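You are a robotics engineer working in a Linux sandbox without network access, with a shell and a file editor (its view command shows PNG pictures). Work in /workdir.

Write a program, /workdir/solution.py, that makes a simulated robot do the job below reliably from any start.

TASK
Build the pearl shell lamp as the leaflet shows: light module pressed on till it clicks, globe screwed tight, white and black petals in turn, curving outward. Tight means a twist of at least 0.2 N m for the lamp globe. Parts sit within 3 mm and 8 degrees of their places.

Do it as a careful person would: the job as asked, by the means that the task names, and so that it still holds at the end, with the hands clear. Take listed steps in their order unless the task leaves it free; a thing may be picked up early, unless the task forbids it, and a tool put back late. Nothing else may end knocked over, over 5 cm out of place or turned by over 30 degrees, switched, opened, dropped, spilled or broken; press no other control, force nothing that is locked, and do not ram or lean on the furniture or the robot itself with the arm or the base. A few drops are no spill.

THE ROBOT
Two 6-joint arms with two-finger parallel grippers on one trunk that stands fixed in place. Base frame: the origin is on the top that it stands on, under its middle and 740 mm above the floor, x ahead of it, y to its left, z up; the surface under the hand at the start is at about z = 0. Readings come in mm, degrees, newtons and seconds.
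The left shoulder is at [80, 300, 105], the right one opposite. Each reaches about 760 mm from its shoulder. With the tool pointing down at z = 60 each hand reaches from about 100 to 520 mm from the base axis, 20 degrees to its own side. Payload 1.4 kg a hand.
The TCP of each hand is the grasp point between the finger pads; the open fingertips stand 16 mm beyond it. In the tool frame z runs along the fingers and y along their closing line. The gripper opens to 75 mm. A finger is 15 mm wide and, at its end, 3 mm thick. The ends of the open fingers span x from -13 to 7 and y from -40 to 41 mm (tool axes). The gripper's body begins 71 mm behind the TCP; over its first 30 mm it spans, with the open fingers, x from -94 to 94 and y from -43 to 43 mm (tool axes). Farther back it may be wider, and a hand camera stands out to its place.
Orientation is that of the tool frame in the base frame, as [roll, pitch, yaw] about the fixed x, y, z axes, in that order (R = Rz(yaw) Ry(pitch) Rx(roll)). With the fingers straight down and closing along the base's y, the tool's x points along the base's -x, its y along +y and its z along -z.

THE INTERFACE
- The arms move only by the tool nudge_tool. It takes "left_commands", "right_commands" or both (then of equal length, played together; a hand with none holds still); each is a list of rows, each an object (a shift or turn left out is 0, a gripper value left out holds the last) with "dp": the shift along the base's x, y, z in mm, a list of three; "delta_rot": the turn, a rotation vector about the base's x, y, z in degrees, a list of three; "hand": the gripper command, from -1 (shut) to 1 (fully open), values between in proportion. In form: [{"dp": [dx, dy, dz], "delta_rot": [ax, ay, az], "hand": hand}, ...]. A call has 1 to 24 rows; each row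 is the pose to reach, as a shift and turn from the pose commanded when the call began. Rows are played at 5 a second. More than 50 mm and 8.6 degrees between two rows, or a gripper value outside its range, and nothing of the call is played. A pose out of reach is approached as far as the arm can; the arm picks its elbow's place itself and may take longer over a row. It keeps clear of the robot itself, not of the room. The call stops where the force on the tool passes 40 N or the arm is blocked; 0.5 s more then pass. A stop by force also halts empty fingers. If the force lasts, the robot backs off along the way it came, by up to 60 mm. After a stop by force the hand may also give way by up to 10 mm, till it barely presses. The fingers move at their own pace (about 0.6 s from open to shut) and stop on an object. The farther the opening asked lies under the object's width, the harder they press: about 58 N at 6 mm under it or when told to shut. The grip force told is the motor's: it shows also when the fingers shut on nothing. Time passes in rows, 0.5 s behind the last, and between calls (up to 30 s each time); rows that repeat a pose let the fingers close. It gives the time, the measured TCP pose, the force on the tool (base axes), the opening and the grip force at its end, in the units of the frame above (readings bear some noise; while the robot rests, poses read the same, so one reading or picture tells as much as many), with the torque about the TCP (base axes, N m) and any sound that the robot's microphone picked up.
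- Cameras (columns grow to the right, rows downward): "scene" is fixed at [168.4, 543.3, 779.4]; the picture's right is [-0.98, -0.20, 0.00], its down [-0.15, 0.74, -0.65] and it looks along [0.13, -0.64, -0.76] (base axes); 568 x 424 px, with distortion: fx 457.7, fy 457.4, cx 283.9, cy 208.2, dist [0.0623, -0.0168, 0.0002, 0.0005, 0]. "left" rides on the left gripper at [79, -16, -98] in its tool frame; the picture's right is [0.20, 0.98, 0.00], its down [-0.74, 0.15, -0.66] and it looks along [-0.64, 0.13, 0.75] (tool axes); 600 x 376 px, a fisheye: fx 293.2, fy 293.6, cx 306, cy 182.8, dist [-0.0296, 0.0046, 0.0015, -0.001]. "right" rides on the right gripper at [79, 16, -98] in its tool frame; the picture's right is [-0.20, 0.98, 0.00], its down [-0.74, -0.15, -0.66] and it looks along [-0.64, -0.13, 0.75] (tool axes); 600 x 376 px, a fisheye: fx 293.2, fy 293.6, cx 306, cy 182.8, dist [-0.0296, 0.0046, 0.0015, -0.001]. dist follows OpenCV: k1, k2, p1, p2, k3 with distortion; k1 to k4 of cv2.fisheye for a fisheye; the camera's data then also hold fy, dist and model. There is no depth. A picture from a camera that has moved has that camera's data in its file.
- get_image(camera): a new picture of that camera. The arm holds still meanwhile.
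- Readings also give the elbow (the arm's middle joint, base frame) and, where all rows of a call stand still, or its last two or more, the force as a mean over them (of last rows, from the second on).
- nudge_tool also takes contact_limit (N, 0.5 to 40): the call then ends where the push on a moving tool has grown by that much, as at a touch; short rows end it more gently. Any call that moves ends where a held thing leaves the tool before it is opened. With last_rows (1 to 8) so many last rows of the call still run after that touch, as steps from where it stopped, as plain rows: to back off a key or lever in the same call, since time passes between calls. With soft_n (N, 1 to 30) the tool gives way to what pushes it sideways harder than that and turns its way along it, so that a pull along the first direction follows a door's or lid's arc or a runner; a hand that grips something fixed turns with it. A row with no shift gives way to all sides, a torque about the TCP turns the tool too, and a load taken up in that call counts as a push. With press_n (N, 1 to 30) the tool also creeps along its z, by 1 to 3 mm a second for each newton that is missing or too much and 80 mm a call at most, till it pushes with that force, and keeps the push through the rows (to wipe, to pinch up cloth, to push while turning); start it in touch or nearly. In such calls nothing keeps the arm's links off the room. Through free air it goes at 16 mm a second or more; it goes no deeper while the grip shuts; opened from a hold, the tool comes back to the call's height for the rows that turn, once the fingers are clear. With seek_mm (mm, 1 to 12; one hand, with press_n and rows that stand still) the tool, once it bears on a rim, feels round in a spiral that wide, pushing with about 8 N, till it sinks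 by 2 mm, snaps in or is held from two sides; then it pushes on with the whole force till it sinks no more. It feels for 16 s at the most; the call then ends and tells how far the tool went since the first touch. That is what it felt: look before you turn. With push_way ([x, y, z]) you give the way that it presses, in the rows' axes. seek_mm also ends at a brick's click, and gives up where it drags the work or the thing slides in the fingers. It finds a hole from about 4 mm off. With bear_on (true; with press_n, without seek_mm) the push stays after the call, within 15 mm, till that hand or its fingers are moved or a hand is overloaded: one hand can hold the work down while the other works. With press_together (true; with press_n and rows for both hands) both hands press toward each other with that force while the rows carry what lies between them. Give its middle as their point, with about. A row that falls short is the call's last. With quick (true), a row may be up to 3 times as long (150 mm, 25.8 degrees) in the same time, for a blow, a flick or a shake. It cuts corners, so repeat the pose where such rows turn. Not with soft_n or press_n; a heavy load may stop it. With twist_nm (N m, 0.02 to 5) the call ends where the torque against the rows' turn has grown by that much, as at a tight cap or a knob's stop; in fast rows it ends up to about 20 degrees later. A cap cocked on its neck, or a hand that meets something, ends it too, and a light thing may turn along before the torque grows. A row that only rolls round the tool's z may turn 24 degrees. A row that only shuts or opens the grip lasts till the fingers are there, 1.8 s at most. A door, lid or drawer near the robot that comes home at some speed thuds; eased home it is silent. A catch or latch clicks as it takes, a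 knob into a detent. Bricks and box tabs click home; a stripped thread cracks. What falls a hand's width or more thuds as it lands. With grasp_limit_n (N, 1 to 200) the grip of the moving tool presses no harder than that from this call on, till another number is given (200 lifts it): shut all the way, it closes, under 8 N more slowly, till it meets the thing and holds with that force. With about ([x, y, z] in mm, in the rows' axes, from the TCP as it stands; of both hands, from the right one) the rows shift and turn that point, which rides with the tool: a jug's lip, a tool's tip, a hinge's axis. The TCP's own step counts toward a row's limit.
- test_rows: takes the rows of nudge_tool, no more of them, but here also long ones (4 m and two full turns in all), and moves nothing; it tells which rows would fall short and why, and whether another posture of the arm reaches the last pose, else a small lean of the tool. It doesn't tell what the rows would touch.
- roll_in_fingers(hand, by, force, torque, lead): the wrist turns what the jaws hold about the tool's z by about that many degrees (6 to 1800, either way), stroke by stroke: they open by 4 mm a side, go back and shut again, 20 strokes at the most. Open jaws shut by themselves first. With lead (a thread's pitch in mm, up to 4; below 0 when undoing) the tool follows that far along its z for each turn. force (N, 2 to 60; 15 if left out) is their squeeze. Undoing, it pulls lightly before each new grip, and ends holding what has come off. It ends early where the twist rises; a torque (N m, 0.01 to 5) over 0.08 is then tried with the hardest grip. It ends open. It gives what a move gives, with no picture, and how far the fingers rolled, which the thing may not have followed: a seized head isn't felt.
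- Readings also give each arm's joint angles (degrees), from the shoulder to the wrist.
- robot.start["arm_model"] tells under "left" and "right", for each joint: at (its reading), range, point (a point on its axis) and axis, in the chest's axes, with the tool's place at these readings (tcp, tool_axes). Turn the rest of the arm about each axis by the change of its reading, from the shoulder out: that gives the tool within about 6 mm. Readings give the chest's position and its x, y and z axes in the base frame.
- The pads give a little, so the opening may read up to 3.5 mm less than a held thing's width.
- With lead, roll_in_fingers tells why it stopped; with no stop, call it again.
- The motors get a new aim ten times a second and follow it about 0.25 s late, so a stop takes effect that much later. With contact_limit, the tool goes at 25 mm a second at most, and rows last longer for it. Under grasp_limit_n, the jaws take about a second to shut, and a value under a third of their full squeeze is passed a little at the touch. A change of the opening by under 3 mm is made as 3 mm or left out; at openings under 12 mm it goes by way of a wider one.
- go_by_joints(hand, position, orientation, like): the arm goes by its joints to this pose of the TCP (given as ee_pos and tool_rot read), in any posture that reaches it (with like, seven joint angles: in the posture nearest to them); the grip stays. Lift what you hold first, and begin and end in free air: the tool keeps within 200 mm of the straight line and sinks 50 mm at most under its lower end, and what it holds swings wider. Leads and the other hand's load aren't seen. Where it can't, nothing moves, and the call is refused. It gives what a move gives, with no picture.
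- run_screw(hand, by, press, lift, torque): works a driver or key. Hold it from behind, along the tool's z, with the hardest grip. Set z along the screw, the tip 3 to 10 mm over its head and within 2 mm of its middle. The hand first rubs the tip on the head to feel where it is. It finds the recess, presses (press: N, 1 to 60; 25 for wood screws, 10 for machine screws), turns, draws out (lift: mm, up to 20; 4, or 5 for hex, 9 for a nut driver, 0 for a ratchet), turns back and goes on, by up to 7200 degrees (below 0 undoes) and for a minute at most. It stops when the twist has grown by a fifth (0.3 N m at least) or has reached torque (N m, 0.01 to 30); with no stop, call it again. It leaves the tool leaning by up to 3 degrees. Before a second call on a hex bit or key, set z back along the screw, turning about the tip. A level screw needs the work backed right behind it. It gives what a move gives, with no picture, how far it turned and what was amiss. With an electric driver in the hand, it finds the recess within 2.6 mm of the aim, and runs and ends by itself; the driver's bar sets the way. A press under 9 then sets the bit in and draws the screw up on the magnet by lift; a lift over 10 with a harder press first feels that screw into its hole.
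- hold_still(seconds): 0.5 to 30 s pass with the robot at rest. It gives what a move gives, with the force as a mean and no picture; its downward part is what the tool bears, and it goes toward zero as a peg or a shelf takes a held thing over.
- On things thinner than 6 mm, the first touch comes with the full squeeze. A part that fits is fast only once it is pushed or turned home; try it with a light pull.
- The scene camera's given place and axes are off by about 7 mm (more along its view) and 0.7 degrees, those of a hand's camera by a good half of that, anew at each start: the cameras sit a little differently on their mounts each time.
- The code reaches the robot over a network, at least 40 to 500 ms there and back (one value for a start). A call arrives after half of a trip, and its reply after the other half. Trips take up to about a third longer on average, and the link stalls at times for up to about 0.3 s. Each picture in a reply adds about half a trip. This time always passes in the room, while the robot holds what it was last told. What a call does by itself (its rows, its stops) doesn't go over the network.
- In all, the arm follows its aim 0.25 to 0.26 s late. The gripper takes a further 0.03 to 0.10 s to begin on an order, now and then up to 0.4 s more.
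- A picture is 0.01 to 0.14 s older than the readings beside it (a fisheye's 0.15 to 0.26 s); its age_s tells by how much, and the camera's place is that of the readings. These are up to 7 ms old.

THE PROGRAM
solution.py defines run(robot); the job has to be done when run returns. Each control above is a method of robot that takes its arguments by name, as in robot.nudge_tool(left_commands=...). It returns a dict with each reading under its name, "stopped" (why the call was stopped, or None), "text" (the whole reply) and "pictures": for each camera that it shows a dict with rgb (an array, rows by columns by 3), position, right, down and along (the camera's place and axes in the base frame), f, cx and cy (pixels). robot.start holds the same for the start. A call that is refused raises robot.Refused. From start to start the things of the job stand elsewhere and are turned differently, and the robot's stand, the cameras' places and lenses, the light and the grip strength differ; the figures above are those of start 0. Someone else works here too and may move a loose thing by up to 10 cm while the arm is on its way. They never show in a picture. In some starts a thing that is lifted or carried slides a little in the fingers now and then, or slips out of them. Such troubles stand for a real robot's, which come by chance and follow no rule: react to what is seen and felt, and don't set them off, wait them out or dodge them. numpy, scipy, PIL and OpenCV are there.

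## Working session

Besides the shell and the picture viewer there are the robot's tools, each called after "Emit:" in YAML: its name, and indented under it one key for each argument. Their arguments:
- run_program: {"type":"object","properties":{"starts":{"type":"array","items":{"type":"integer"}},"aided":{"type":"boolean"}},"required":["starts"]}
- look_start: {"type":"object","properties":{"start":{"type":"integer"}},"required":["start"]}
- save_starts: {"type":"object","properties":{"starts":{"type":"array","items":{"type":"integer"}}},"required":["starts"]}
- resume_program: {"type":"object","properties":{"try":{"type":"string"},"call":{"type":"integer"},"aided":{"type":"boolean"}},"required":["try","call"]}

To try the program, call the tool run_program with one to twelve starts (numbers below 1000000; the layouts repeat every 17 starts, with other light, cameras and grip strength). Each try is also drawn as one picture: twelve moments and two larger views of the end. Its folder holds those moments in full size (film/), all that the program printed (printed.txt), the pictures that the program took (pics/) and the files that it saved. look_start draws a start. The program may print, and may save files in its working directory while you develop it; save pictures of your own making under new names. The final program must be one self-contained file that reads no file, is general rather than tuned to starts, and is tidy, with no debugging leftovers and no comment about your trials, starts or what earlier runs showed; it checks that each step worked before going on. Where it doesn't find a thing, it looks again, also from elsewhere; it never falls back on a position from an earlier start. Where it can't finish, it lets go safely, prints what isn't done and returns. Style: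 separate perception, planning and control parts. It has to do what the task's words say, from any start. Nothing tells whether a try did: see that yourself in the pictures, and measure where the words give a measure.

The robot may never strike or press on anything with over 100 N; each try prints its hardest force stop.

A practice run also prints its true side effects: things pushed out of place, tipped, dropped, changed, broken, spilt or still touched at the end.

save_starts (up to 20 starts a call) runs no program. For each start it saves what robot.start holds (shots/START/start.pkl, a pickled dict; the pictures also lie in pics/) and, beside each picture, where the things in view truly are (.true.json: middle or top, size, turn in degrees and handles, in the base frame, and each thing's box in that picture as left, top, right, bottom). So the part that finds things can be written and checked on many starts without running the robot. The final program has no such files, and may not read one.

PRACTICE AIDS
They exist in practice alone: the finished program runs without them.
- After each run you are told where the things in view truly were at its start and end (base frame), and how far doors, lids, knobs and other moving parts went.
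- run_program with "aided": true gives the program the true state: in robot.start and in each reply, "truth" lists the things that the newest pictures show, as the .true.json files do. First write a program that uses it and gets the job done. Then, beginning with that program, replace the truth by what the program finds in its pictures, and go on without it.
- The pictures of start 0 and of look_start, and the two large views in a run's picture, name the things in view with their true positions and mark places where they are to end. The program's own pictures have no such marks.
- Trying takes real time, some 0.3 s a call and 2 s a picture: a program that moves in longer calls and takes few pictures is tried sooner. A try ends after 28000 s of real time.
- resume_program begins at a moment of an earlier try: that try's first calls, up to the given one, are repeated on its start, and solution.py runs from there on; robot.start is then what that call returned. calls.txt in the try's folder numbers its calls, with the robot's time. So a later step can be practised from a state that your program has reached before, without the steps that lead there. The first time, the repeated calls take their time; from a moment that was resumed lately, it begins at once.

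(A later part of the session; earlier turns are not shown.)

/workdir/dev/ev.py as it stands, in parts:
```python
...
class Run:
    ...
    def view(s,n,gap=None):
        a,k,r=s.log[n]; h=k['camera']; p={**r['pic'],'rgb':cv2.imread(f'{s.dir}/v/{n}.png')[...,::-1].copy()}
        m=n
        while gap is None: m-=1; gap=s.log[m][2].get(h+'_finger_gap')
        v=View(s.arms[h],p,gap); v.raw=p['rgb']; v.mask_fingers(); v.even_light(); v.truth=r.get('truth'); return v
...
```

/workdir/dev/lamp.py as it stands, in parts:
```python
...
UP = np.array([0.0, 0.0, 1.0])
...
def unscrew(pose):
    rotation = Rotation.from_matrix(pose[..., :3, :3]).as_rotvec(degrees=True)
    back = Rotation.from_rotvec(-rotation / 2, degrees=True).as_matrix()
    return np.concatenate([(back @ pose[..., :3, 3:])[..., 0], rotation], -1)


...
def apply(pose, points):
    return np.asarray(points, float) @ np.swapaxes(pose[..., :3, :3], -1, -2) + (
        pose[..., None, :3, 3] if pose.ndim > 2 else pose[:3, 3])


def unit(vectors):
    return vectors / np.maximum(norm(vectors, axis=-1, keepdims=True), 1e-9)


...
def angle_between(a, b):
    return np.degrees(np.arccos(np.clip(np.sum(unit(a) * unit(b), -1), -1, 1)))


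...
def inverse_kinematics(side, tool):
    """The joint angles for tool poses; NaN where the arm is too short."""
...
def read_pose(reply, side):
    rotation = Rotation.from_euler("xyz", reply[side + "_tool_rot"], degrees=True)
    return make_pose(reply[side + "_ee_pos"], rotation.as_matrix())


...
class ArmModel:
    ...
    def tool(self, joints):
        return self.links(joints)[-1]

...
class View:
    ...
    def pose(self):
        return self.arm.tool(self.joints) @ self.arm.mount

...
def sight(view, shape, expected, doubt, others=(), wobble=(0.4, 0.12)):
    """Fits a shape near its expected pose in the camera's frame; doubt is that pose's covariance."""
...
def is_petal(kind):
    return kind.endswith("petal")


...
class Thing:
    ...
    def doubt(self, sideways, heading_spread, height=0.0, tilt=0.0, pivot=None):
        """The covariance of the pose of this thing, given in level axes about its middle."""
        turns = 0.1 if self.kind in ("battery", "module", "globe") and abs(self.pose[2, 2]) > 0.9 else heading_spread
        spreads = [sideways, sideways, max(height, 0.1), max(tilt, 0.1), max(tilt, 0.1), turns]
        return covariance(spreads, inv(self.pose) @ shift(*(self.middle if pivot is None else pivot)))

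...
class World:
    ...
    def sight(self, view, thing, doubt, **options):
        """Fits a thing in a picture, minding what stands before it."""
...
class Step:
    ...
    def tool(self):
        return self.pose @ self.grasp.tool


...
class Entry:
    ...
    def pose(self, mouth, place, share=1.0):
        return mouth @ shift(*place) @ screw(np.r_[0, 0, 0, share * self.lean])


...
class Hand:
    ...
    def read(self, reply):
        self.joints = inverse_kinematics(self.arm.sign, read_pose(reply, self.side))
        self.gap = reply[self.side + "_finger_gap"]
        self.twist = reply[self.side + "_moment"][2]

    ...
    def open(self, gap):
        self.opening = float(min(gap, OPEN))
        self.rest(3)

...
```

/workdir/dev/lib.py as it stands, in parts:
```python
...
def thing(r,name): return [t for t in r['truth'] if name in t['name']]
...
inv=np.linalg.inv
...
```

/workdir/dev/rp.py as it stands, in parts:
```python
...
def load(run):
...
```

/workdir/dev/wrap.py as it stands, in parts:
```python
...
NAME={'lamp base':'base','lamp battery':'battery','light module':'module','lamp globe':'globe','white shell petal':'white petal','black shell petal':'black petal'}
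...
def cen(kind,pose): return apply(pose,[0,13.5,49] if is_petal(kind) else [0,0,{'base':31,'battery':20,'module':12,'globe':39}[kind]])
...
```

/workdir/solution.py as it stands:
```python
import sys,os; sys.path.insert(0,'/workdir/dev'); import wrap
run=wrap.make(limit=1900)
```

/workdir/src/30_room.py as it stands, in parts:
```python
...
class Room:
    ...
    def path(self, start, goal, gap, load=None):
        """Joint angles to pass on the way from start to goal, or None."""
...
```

```bash
cd /workdir; dev/py ev.py 3 064_start444:418,422,425,440,640,643; awk '/^class World/,0' src/25_world.py; awk '/^class Thing/,/^class Load/' src/25_world.py
```

```text
class World:
    """The arms' calibration and the things that have been found."""

    def __init__(self, start):
        self.arms = {side: ArmModel(side, start) for side in SIDES}
        self.things = []
        self.loads = dict.fromkeys(SIDES)
        self.mounts = []
        self.free_ahead = np.full(len(ACROSS), LEAFLET_FOOT)
        self.fallen = set()  # the kinds of part that may have tumbled
        self.mishaps = {side: np.zeros((0, 6)) for side in SIDES}  # the postures in which steps have failed
        self.barred = {side: np.zeros((0, 6)) for side in SIDES}  # and those that an arm could not pass

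    def all(self, kind):
        return [thing for thing in self.things if thing.kind == kind]

    def loose(self, kind):
        return [thing for thing in self.all(kind) if thing.seat is None]

    @property
    def base(self):
        return self.all("base")[0]

    @property
    def fitted(self):
        return [thing for thing in self.things if thing.seat is not None]

    @property
    def open_slots(self):
        taken = [slot_of(thing.seat) for thing in self.fitted if is_petal(thing.kind)]
        return [slot for slot in range(6) if slot not in taken]

    def move_lamp(self, pose):
        self.base.pose = levelled(pose)
        for thing in self.fitted:
            thing.pose = self.base.pose @ thing.seat

    def sight_lamp(self, view):
        """The lamp's pose by one picture, or None. It bears the arm's errors there, and so holds for moves nearby."""
        for slack in (3, 8):
            sighting = self.sight(view, self.base, self.base.doubt(slack, slack / 2, 2.0, 1.0))
            enough = 0.2 if sighting.match > 0.78 else 0.28
            if sighting.marks >= 2 or sighting.match > 0.65 and sighting.seen + 0.2 * sighting.marks > enough:
                return view.pose @ sighting.pose
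        return None

    def find_lamp(self, view):
        """Follows the lamp to where a picture shows it; tells whether it does."""
        before, pose = self.base.pose, hexagon_pose(view)
        if pose is not None:
            self.move_lamp(nearest_turn(pose, before))
        pose = self.sight_lamp(view)
        self.move_lamp(before if pose is None else pose)
        return pose is not None

    def sight_fitted(self, view, thing):
        """The pose of a fitted part in the frame of its seat, or None if the picture doesn't show it."""
        lamp = self.sight_lamp(view)
        if lamp is None:
            return None
        kept, thing.pose = thing.pose, lamp @ thing.seat
        sighting = self.sight(view, thing, thing.doubt(1.5, 2, 3, 2.5))
        seat, thing.pose = thing.pose, kept
        return inv(seat) @ view.pose @ sighting.pose if sighting.good else None

    def note_free_table(self):
        """The table is free of the leaflet at least as far ahead as a part has lain nearby."""
        for thing in self.things:
            if thing.evidence > 1:
                ahead = apply(thing.pose, thing.shape.points)[:, 0].max() + 25
                self.free_ahead = np.maximum(self.free_ahead, ahead - abs(ACROSS - thing.middle[1]) / 5)

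    def missing(self):
        kinds = [thing.kind for thing in [*self.things, *self.loads.values()] if thing]
        return [kind for kind, count in WANTED.items() if kinds.count(kind) < count]

    def sight(self, view, thing, doubt, **options):
        """Fits a thing in a picture, minding what stands before it."""
        camera = inv(view.pose)
        middle = apply(camera, thing.middle)
        load = self.loads[view.arm.side]
        others = [(SHAPES[load.kind], inv(view.arm.mount) @ load.pose)] if load else []
        for other in self.things:
            place = apply(camera, other.middle)
            apart = np.radians(angle_between(place, middle))
            if other is not thing and apart < other.shape.radius / norm(place) + thing.shape.radius / norm(middle):
                others.append((other.shape, camera @ other.pose))
        return sight(view, thing.shape, camera @ thing.pose, doubt, others, **options)

    def locate(self, thing, views, slack, wobble=(0.4, 0.12), most=99):
        """Fits a thing in the nearest pictures that show it, and sets its pose from them."""
        ranked = []
        for view in views:
            pose = view.pose
            shown = view.shows(apply(inv(pose) @ thing.pose, thing.shape.points[::3])).mean()
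            if shown > 0.3 and norm(thing.middle - pose[:3, 3]) < min(700, 3.5 * pose[2, 3]):
                ranked.append((norm(thing.middle - pose[:3, 3]) / shown, len(ranked), view))
        tilt = 1.5 * slack if is_petal(thing.kind) else 0.2 * slack
        doubt = thing.doubt(slack, 1.5 * slack if thing.kind != "rack" else 0.6 * slack, 0.5 * slack, tilt)
        thing.sightings = [self.sight(view, thing, doubt, wobble=wobble) for *_, view in sorted(ranked)[:most]]
        thing.settle()

    def find_mount(self, views):
        """Finds where a camera sits from the outline of the fingers before it."""
        arm, fingers = views[0].arm, Ends(finger_shapes(views[0].gap), np.eye(4), -36)
        for spreads in ([4, 0.5], [1.5, 0.4]):
            doubt = covariance(np.repeat(spreads, 3), arm.mount)
            found = [sight(view, fingers, inv(arm.mount), doubt, wobble=(0.3, 0.05)) for view in views]
            self.mounts = [s for s in self.mounts if s.arm is not arm] + [s for s in found if s.good]
            self.calibrate()

    def calibrate(self):
        """Adjusts both arms' models and the things' poses together, so that all sightings agree."""
        things = [thing for thing in self.things if any(s.good for s in thing.sightings)]
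        arms, size = list(self.arms.values()), len(ArmModel.SPREAD)
        pairs = [(k, s) for k, thing in enumerate(things) for s in thing.sightings if s.good]
        owners, sightings = zip(*pairs + [(-1, s) for s in self.mounts]) if pairs or self.mounts else ((), ())
        if not sightings:
            return
        owners, joints = np.array(owners), np.array([s.joints for s in sightings])
        undo, weights = inv([s.pose for s in sightings]), np.array([s.weights for s in sightings])
        offsets, first = np.array([s.offset for s in sightings]), np.array([s.arm is arms[0] for s in sightings])
        starts = np.array([thing.pose for thing in things] + [np.eye(4)])
        rests, holds = zip(*[thing.resting() for thing in things], (np.eye(4), np.eye(6)))
        rests, holds = inv(rests), np.linalg.cholesky(holds).swapaxes(1, 2)

        def misfit(values):
            poses = starts @ screw(values[2 * size:].reshape(-1, 6))
            relative = np.zeros((len(sightings), 4, 4))
            for arm, own, chosen in zip(arms, values[:2 * size].reshape(2, size), (first, ~first)):
                arm.values = own
                in_tool = inv(arm.tool(joints[chosen])) @ poses[owners[chosen]]
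                in_tool[owners[chosen] < 0] = np.eye(4)
                relative[chosen] = inv(arm.mount) @ in_tool
            misses = (weights @ unscrew(undo @ relative)[..., None])[..., 0] - offsets
            misses /= (1 + np.sum(misses ** 2, 1, keepdims=True) / 16) ** 0.35
            priors = [(arm.values - arm.EXPECTED) / arm.SPREAD for arm in arms]
            return np.concatenate([misses.ravel(), (holds @ unscrew(rests @ poses)[..., None]).ravel(), *priors])

        values = np.concatenate([arm.values for arm in arms] + [np.zeros(6 * len(starts))])
        values = least_squares(misfit, values, x_scale="jac", ftol=1e-3, max_nfev=15).x
        misfit(values)
        for thing, step in zip(things, values[2 * size:].reshape(-1, 6)):
            thing.pose = thing.pose @ screw(step)

    def find_base(self, views):
        """Finds the base by its slots, even while the arms are not yet calibrated."""
        found = []
        for view in views:
            pose = hexagon_pose(view)
            if pose is not None:
                guess = Thing("base", pose)
                fit = sight(view, guess.shape, inv(view.pose) @ pose, guess.doubt(8, 4, 15, 4))
                if fit.marks >= 3 and fit.match > 0.5:
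                    found.append((fit.marks + fit.match, view.pose @ fit.pose, view))
        if found:
            best = max(found, key=lambda find: find[0])[1]
            base = Thing("base", levelled(best))
            self.things.append(base)
            for _, pose, view in found:
                expected = inv(view.pose) @ nearest_turn(pose, best)
                base.sightings.append(sight(view, base.shape, expected, base.doubt(2, 1, 2, 1)))

    def find(self, kinds, views, wobble=(0.4, 0.12), since=0):
        """Looks for missing things in the pictures from one on; a find has to fit in all that show its place."""
        patches = {kind: [] for kind in kinds}
        for view in views[since:]:
            chances = beliefs(view.colours(view.rgb))
            for kind in kinds:
                tumbled = kind in self.fallen
                patches[kind] += [(size, centre, poses, view) for floor in (0, BASE_TOP)[:1 + tumbled]
                                  for size, centre, poses in blob_guesses(view, kind, chances, tumbled, floor)
                                  if floor == 0 or norm((centre - self.base.middle)[:2]) < 90]
        for kind in kinds:
            found = []
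            for _, centre, poses, view in sorted(patches[kind], key=lambda patch: -patch[0]):
                sure = self.all(kind) + [thing for thing in found if thing.evidence > 1.5]
                if not any(self.covers(thing, centre) for thing in sure):
                    found += self.best_guess(kind, poses, view, views, wobble)
            for thing in sorted(found, key=lambda thing: -thing.evidence):
                if kind in self.missing() and not any(self.same(thing, other) for other in self.things):
                    self.things.append(thing)
        self.note_free_table()

    @staticmethod
    def covers(thing, point):
        along = apply(inv(thing.pose), point)
        return abs(along[0]) < 110 and abs(along[1]) < 25 if thing.kind == "rack" else (
            norm((point - thing.middle)[:2]) < 22)

    @staticmethod
    def same(thing, other):
        """Whether a find takes the place of another thing."""
        if "rack" in (thing.kind, other.kind):
            return thing.kind == other.kind and World.covers(thing, other.middle)
        inside = norm(apply(other.pose, other.shape.skin) - thing.middle, axis=1).min() < 8
        return norm(thing.middle - other.middle) < 18 or inside and thing.kind in ("battery", "module", "globe")

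    def best_guess(self, kind, poses, view, views, wobble):
        guesses = [Thing(kind, pose) for pose in poses]
        guesses.sort(key=lambda guess: -likeness(view, guess))
        for guess in guesses[:4]:
            self.locate(guess, [view], 6, wobble)
        guesses = [guess for guess in guesses[:4] if guess.evidence > 0]
        for guess in guesses:
            for slack in (6, 3):
                self.locate(guess, views, slack, wobble, most=4)
        guesses = [guess for guess in guesses if guess.evidence > 0.4 and guess.suits_its_colour]

        def merit(guess):
            on_edge = guess.pose[2, 0] ** 2 * is_petal(kind)
            return guess.evidence * (0.5 + likeness(view, guess)) * (1 - 0.5 * on_edge)

        return sorted(guesses, key=merit)[-1:]


def likeness(view, thing):
    """How well the colours in a picture suit a thing in its present pose, each material counting alike."""
    pose, shape = inv(view.pose) @ thing.pose, thing.shape
    faces = shape.facing(inv(pose)[:3, 3]) & (shape.materials != TABLE)
    if not faces.any():
        return 0.0
    materials = shape.materials[faces]
    colours = view.colours(sample(view.rgb, view.camera.project(apply(pose, shape.centres[faces]))[None])[0])
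    chances = beliefs(colours, materials)[np.arange(len(materials)), materials]
    return sum(chances[materials == material].mean() for material in set(materials))
class Thing:
    kind: str
    pose: np.ndarray
    sightings: list = field(default_factory=list)
    seat: np.ndarray = None  # once it is part of the lamp, its pose in the frame of the lamp's base

    def __post_init__(self):
        self.rest = self.pose

    @property
    def shape(self):
        return SHAPES[self.kind]

    @property
    def middle(self):
        return apply(self.pose, self.shape.middle)

    @property
    def evidence(self):
        """How strongly the pictures speak for this thing; one in which it is missing speaks against it."""
        return sum(s.seen * (s.match - 0.5) * 2 for s in self.sightings)

    @property
    def suits_its_colour(self):
        """Whether a petal is as light or as dark as its kind; in single pictures a black one may mirror the light."""
        light = sum(s.seen * s.good * (s.tone + 0.1) for s in self.sightings) > 0
        return not is_petal(self.kind) or light == (self.kind == "white petal")

    def doubt(self, sideways, heading_spread, height=0.0, tilt=0.0, pivot=None):
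        """The covariance of the pose of this thing, given in level axes about its middle."""
        turns = 0.1 if self.kind in ("battery", "module", "globe") and abs(self.pose[2, 2]) > 0.9 else heading_spread
        spreads = [sideways, sideways, max(height, 0.1), max(tilt, 0.1), max(tilt, 0.1), turns]
        return covariance(spreads, inv(self.pose) @ shift(*(self.middle if pivot is None else pivot)))

    def resting(self):
        """The pose in which the thing would rest, and the inverse covariance of its own about that.

        A petal may lean on something at any angle, but mostly touches the table somewhere.
        """
        if not is_petal(self.kind):
            return self.rest, inv(self.doubt(100, 60, 0.2, 0.1))
        points = apply(self.pose, self.shape.points)
        lowest = points[points[:, 2].argmin()]
        if lowest[2] > 6:
            return self.rest, inv(self.doubt(100, 60, 8, 15))
        return shift(z=-lowest[2]) @ self.pose, inv(self.doubt(100, 60, 0.7, 8, lowest))

    def surface(self):
        """Raises a pose that a picture has put into the table."""
        self.pose = shift(z=max(-apply(self.pose, self.shape.points)[:, 2].min(), 0)) @ self.pose

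    def settle(self):
        """Moves the pose to where the sightings agree best."""
        sightings = [s for s in self.sightings if s.good]
        places = [s.arm.tool(s.joints) @ s.arm.mount @ s.pose for s in sightings]
        for width in (1e3, 8, 4, 4) if sightings else ():
            rest, information = self.resting()
            slope = information @ unscrew(inv(self.pose) @ rest)
            for sighting, error in zip(sightings, unscrew(inv(places) @ self.pose)):
                miss = sighting.offset - sighting.weights @ error
                weighted = sighting.weights.T / (1 + miss @ miss / width ** 2)
                information, slope = information + weighted @ sighting.weights, slope + weighted @ miss
            self.pose = self.pose @ screw(np.linalg.solve(information, slope))


@dataclass(eq=False)
class Load:
```

View /workdir/view/a.png

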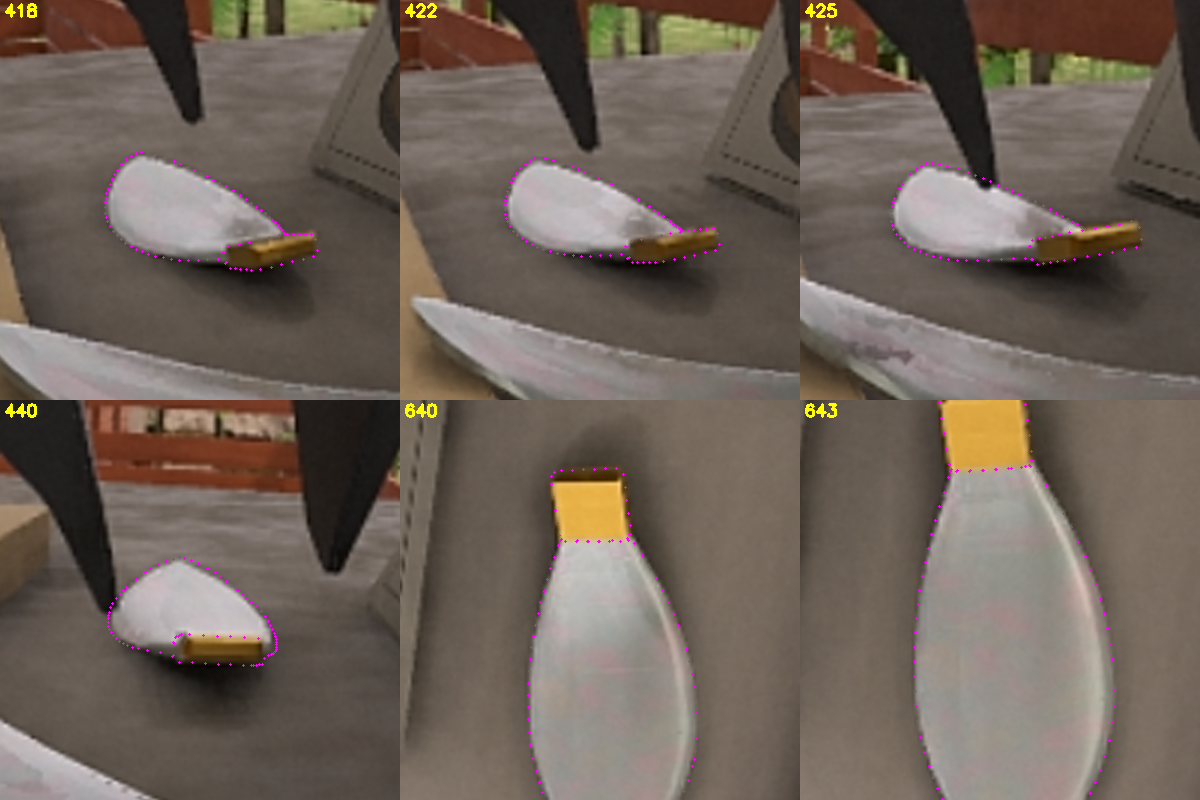

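```bash
cd /workdir; cat > dev/gz.py <<'EOF'
"""replays the two looks before each pick with other priors"""
from ev import *
import wrap
rows=[]
def priors(name,thing,slack,eye):
    s=unit(eye-thing.middle)[2]; tilt=2.0 if is_petal(thing.kind) else .7
    h={'old':1.5,'a':1.5+slack*(1-s),'b':np.interp(s,(.3,.8),(4 if slack>2 else 2.5,1.5)),'c':3.,'d':np.interp(s,(.3,.8),(7 if slack>2 else 3,1.5))}[name]
    return thing.doubt(slack,slack,h,tilt)
NAMES=['old','a','b','c','d']
for d in sorted(glob.glob('/workdir/runs/06[234]_start*')):
    R=Run(os.path.basename(d)); txt=open(d+'/out.txt').read()
    takes=[int(m) for m in re.findall(r'\[(\d+) \d+s\]   take',txt)]
    E=[e for e in R.ev if e['k']=='thing' and e['kind']!='base']
    for i,e in enumerate(E):
        if e['n'] in takes and i and 0<e['n']-E[i-1]['n']<=3 and E[i-1]['kind']==e['kind']:
            e1=E[i-1]; v1,v2=R.view(e1['n']),R.view(e['n']); kind=e['kind']; start=v1.pose@e1['before']
            T=[t for t in v2.truth if NAME.get(t['name'])==kind]
            if not T: continue
            c=np.array(min(T,key=lambda t:norm(np.array(t['centre'])-cen(kind,start)))['centre'])
            after=txt.split(f'[{e["n"]} ')[-1].split('\n')[1]; missed='missed' in after
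            L=[x for x in R.ev if x['k']=='load' and 0<x['n']-e['n']<9 and not x['others']]
            ref=None
            if L and not missed and norm(unscrew(inv(L[0]['before'].pose)@L[0]['after'].pose))>0:
                n=e['n']+1
                while R.log[n+1][0]=='nudge_tool' and 'grasp_limit_n' in R.log[n+1][1]: n+=1
                arm=R.arms[e['side']]; tool=arm.tool(inverse_kinematics(arm.sign,read_pose(R.log[n][2],arm.side))); ref=(tool,tool@L[0]['after'].pose)
            out={}
            for name in NAMES:
                th=Thing(kind,start)
                for v,slack in ((v1,4),(v2,1.5)):
                    s=sight(v,th.shape,inv(v.pose)@th.pose,priors(name,th,slack,v.pose[:3,3]),[])
                    if s.good: th.pose=v.pose@s.pose
                ray=unit((c-v2.pose[:3,3])*[1,1,0]); err=cen(kind,th.pose)-c
                rel=[np.nan]*2 if ref is None else (apply(inv(ref[0])@th.pose@inv(ref[1])@ref[0],[0,0,8.])-[0,0,8])[[0,2]]
                out[name]=[err@ray,err[2],*rel]
            rows.append(dict(run=d[-3:],n=e['n'],kind=kind,el=90-angle_between(v2.pose[:3,3]-c,UP),missed=missed,out=out))
pickle.dump(rows,open('/tmp/gz.pkl','wb'))
EOF
cat > dev/gz2.py <<'EOF'
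import pickle,numpy as np
np.set_printoptions(precision=1,suppress=True,linewidth=200)
rows=pickle.load(open('/tmp/gz.pkl','rb'))
for pet in (1,0):
  for lo,hi in ((0,22),(22,32),(32,45),(45,60),(60,91)):
    S=[r for r in rows if lo<=r['el']<hi and ('petal' in r['kind'])==pet and not (r['run']=='444' and r['missed'])]
    if not S: continue
    print('petal' if pet else 'round',lo,hi,len(S),'missed',sum(r['missed'] for r in S),' | '.join(n+' '+str(np.sqrt(np.nanmean(np.square([r['out'][n] for r in S]),0))) for n in S[0]['out']))
for r in rows:
    if r['missed']: print(r['run'],r['n'],r['kind'],'%.0f'%r['el'],' '.join(n+str(np.array(v[:2])) for n,v in r['out'].items()))
EOF
time dev/py gz.py; python3 dev/gz2.py 2>/dev/null
```

```text
petal 0 22 20 missed 1 old [6.5 3.2 4.2 2.4] | a [4.8 3.6 5.1 2.6] | b [4.9 3.6 5.1 2.6] | c [5.1 3.5 4.9 2.5] | d [4.5 3.6 5.2 2.7]
petal 22 32 2 missed 0 old [0.2 1.5 2.4 2.5] | a [2.1 2.7 3.5 0.9] | b [1.6 2.4 3.3 1.2] | c [2.  2.6 3.5 0.8] | d [2.6 3.  3.8 0.9]
petal 32 45 29 missed 0 old [2.1 2.2 1.2 1. ] | a [1.9 2.5 1.1 0.9] | b [2.  2.4 1.1 0.9] | c [1.9 2.6 1.1 0.9] | d [1.9 2.5 1.1 0.8]
petal 45 60 137 missed 3 old [2.  2.5 1.5 1.2] | a [2.  2.7 1.5 1.2] | b [2.  2.5 1.5 1.2] | c [2.  2.8 1.6 1.2] | d [2.  2.5 1.5 1.2]
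petal 60 91 60 missed 1 old [1.5 2.1 1.7 2. ] | a [1.5 2.2 1.7 1.9] | b [1.5 2.1 1.7 2. ] | c [1.4 2.7 1.7 1.8] | d [1.5 2.1 1.7 2. ]
round 0 22 2 missed 0 old [2.5 3.1 0.4 0.5] | a [2.2 3.2 0.6 0.7] | b [2.1 3.2 0.5 0.7] | c [2.2 3.2 0.5 0.7] | d [2.2 3.2 0.7 1. ]
round 32 45 28 missed 0 old [1.9 2.9 0.8 1.4] | a [1.9 3.2 0.8 1.4] | b [1.9 3.1 0.8 1.4] | c [1.9 3.3 0.8 1.4] | d [1.9 3.2 0.8 1.4]
round 45 60 23 missed 0 old [1.7 2.1 1.4 1.1] | a [1.7 2.2 1.4 1.1] | b [1.7 2.1 1.4 1.1] | c [1.7 2.3 1.5 1. ] | d [1.7 2.1 1.4 1.1]
round 60 91 25 missed 0 old [1.8 4.  1.3 0.8] | a [1.8 4.  1.4 0.8] | b [1.8 4.  1.3 0.8] | c [1.8 4.  1.4 0.7] | d [1.8 4.  1.3 0.8]
421 828 black petal 14 old[-7.6 -4. ] a[-3.4 -5.3] b[-3.5 -5.3] c[-4.1 -5.1] d[-2.6 -5.5]
425 1219 black petal 54 old[-7.9  9. ] a[-8.1  9.3] b[-7.9  9. ] c[-8.5  9.6] d[-7.9  9. ]
435 695 black petal 69 old[ 0.3 -1.3] a[ 0.4 -1.7] b[ 0.3 -1.3] c[ 0.7 -3.6] d[ 0.3 -1.3]
442 624 black petal 59 old[-4.4  4.8] a[-4.   4.3] b[-4.4  4.8] c[-3.4  3.5] d[-4.4  4.8]
442 635 black petal 49 old[ 2.8 -0.7] a[ 2.6 -0.5] b[ 2.8 -0.8] c[ 2.7 -0.6] d[ 2.8 -0.7]
444 402 white petal 72 old[-0.2 -0.8] a[-0.1 -1.1] b[-0.2 -0.8] c[ 0.  -2.4] d[-0.2 -0.8]
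444 425 white petal 12 old[-11.   -3.3] a[-8.2 -4.1] b[-8.5 -4. ] c[-8.7 -3.9] d[-8.3 -4.1]
444 440 white petal 12 old[-13.5  -2.4] a[-10.9  -3.2] b[-11.1  -3.1] c[-11.3  -3.1] d[-10.7  -3.2]
444 462 white petal 12 old[-15.2  -1.8] a[-14.3  -2. ] b[-14.   -2.1] c[-14.2  -2. ] d[-14.2  -2.1]
444 473 white petal 12 old[-14.3  -2.4] a[-10.9  -3.3] b[-11.4  -3.2] c[-11.6  -3.1] d[-10.4  -3.4]
444 484 white petal 12 old[-14.2  -1.9] a[-14.3  -2.1] b[-14.4  -2.1] c[-14.2  -2.2] d[-14.2  -2. ]
444 495 white petal 12 old[-13.3  -2.4] a[-10.3  -3.3] b[-10.2  -3.4] c[-10.5  -3.3] d[-9.4 -3.6]
444 506 white petal 12 old[-14.5  -1.8] a[-13.5  -2.1] b[-13.5  -2. ] c[-13.6  -2.1] d[-13.5  -2.1]
444 517 white petal 12 old[-14.2  -2.2] a[-11.   -3.1] b[-11.3  -3. ] c[-11.8  -2.9] d[-10.9  -3.1]
444 528 white petal 12 old[-14.9  -2.2] a[-14.1  -2.3] b[-13.7  -2.4] c[-13.6  -2.5] d[-13.9  -2.4]
444 539 white petal 22 old[-12.5  -0.5] a[-11.6  -1.1] b[-11.7  -1. ] c[-11.8  -1. ] d[-11.6  -1. ]
444 550 white petal 11 old[-12.7  -2.4] a[-10.8  -2.9] b[-10.8  -2.9] c[-11.1  -2.9] d[-10.8  -2.9]
444 573 white petal 11 old[-11.2  -3.3] a[-7.3 -4.3] b[-7.1 -4.4] c[-8.1 -4.1] d[-6.8 -4.4]
444 584 white petal 11 old[-14.7  -2. ] a[-12.7  -2.6] b[-13.2  -2.5] c[-13.1  -2.5] d[-12.8  -2.6]
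444 595 white petal 12 old[-16.6  -1.2] a[-14.7  -1.6] b[-14.6  -1.6] c[-14.8  -1.5] d[-14.4  -1.6]
444 643 white petal 74 old[-1.3 -3.1] a[-1.3 -3.6] b[-1.3 -3.1] c[-1.1 -6.2] d[-1.3 -3.1]
real	0m47.737s
user	0m47.262s
sys	0m0.837s
```

```bash
cd /workdir; cat > dev/t4.py <<'EOF'
from ev import *
R=Run('064_start451')
for n in range(735,752):
    a,k,r=R.log[n]
    if a=='nudge_tool' and 'left_commands' in k: print(n,len(k['left_commands']),np.array(k['left_commands'][-1]['dp']),r['left_joint angles'],r['left_ee_pos'],R.arms['left'].tool(inverse_kinematics(1,read_pose(r,'left')))[:3,3],r['left_ft_force'],r['left_finger_gap'],r['stopped'])
EOF
dev/py t4.py; dev/py ev.py 2 064_start451:737,740,747 064_start442:622,624,635; grep -n -B3 -A2 missed runs/064_start442/out.txt | cut -c1-170
```

```text
735 14 [  -1.01 -111.87  -97.47] [52.6, 30.1, 0.0, 75.2, 77.0, 106.7, 94.2] [306.3, -12.6, 81.2] [299.01 -27.19  80.51] [-4.6, 5.6, -2.3] 33.5 None
736 4 [-1.79  0.23  0.05] [52.7, 30.1, 0.0, 75.2, 77.3, 106.4, 96.0] [305.0, -13.5, 80.9] [297.74 -28.03  80.2 ] [1.6, -1.8, 1.5] 33.5 None
738 6 [  6.5    4.93 -36.99] [51.1, 29.3, 0.0, 83.5, 69.6, 106.2, 94.0] [308.6, -1.6, 49.4] [301.73 -15.69  48.81] [-2.4, -5.2, 12.0] 33.5 None
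739 4 [ 0.02 -1.61 -4.06] [51.0, 29.5, 0.0, 83.5, 69.6, 106.5, 93.7] [309.6, -0.4, 48.6] [302.76 -14.47  47.93] [-7.2, -1.2, 16.8] 33.5 None
741 10 [  5.35   0.96 -31.36] [51.2, 29.0, 0.0, 84.9, 68.6, 110.7, 92.3] [316.3, 9.3, 46.1] [309.35  -4.85  45.3 ] [-3.5, 0.5, 9.5] 33.5 stopped in row 6 (left hand): the force on the tool passed its limit at 46 N (the readings are from after the stop); the commanded pose is now the measured one
742 2 [-14.69 -20.    35.54] [51.9, 29.6, 0.0, 76.9, 75.9, 103.6, 94.6] [301.3, -13.8, 76.7] [294.24 -28.17  76.13] [-2.8, 5.6, -0.8] 33.5 None
743 4 [-0.34  1.93  1.1 ] [52.0, 29.6, 0.0, 76.8, 76.9, 103.2, 94.7] [297.7, -11.7, 77.4] [290.64 -26.05  76.55] [-1.6, 3.0, -1.3] 33.5 None
745 6 [ 11.21   2.23 -37.64] [50.6, 30.8, 0.0, 83.3, 68.5, 103.1, 93.2] [306.4, -8.4, 40.7] [299.59 -22.31  39.94] [-0.3, -0.6, 2.0] 33.5 None
746 4 [-0.76  2.6   3.72] [50.6, 30.8, 0.0, 82.9, 68.9, 103.2, 92.6] [306.8, -7.9, 42.4] [299.99 -21.84  41.6 ] [-0.9, -0.5, -0.2] 33.5 None
748 9 [  9.89   2.26 -29.5 ] [49.6, 32.5, 0.0, 86.1, 64.0, 103.7, 92.0] [314.5, -3.8, 17.4] [307.91 -17.41  16.49] [-0.5, -2.0, 6.7] 33.5 None
749 5 [0. 0. 0.] [49.5, 32.6, 0.0, 86.1, 64.9, 103.4, 91.2] [311.1, -0.4, 17.0] [304.51 -14.    15.65] [0.6, -4.1, 7.3] 15.2 None
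750 2 [0. 0. 0.] [49.5, 32.5, 0.0, 86.1, 64.9, 103.4, 91.2] [311.1, -0.4, 17.0] [304.51 -14.    15.65] [1.1, -3.6, 8.3] 15.2 None
751 8 [-8.16  4.13 47.82] [49.4, 30.6, 0.0, 79.4, 74.1, 103.2, 91.1] [309.1, 2.1, 59.4] [302.74 -11.68  57.88] [2.7, -3.3, -0.9] 15.2 None
142-[446 830s] PASS cost 6.1 [346.3 52.4 128.4]
143-[449 835s]   load own False 8 seen 0.19 q 0.40 step [-0. 0. -0. 0. -0. -0.] sd [0.4 1.5 1.3 1.6 0.7 0.8] truth [357.0, 29.0, 166.0] tilt 45 err [ 8.3 -3.5 -4.1] dtilt
144-[454 844s]   take ASTRAY truth [359.0, 32.0, 167.0] tilt 45 err [ 5.4 -6.5 -5. ] dtilt 18.1
145:Trying again: the right hand has missed the white petal.
146-[460 855s] LAY left cost 1.4 [281.4 35.9 14. ]
147-[464 864s]   load own False 8 seen 0.21 q 0.49 step [-0. 0. -0. 0. -0. -0.] sd [0.4 1.5 1.3 1.6 0.7 0.8] truth [244.0, 6.0, 63.0] tilt 87 err [-0.4 -1.1 -8.1] dtilt 2
--
207-[610 1094s] PICK black petal right cost 25.5 w 15.0 open 25.0 gc 2.1 at [ 318.9 -388.6 13.5] down 19.
208-[619 1112s] PICK black petal right cost 26.3 w 15.0 open 25.0 gc 2.1 at [ 323. -385.1 19. ] down 15.3
209-[624 1118s]   take  truth [319.0, -391.0, 10.0] tilt 108 err [3.2 4.4 4.7] dtilt -1.3
210:Trying again: the right hand has missed the black petal.
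211-[629 1129s] PICK black petal right cost 25.8 w 15.0 open 25.0 gc 6.8 at [ 341.8 -276.1 15.7] down 14.5
212-[635 1139s]   take  truth [340.0, -273.0, 16.0] tilt 91 err [ 0.8 -2.8 -0.7] dtilt 2.7
213:Trying again: the right hand has missed the black petal.
214-[640 1150s] DRAG black petal right [ 322.2 -386.4 15.1] up by [-17.5 -30.3] down 0. truth [320.0, -390.0, 10.0] tilt 108 err [2.2 3.4 4.7] dtilt -1.3
215-[643 1167s]   now [ 318.9 -392.6 12.7] truth [320.0, -390.0, 10.0] tilt 108 err [-1.1 -2.8 2.4] dtilt 4.2
```

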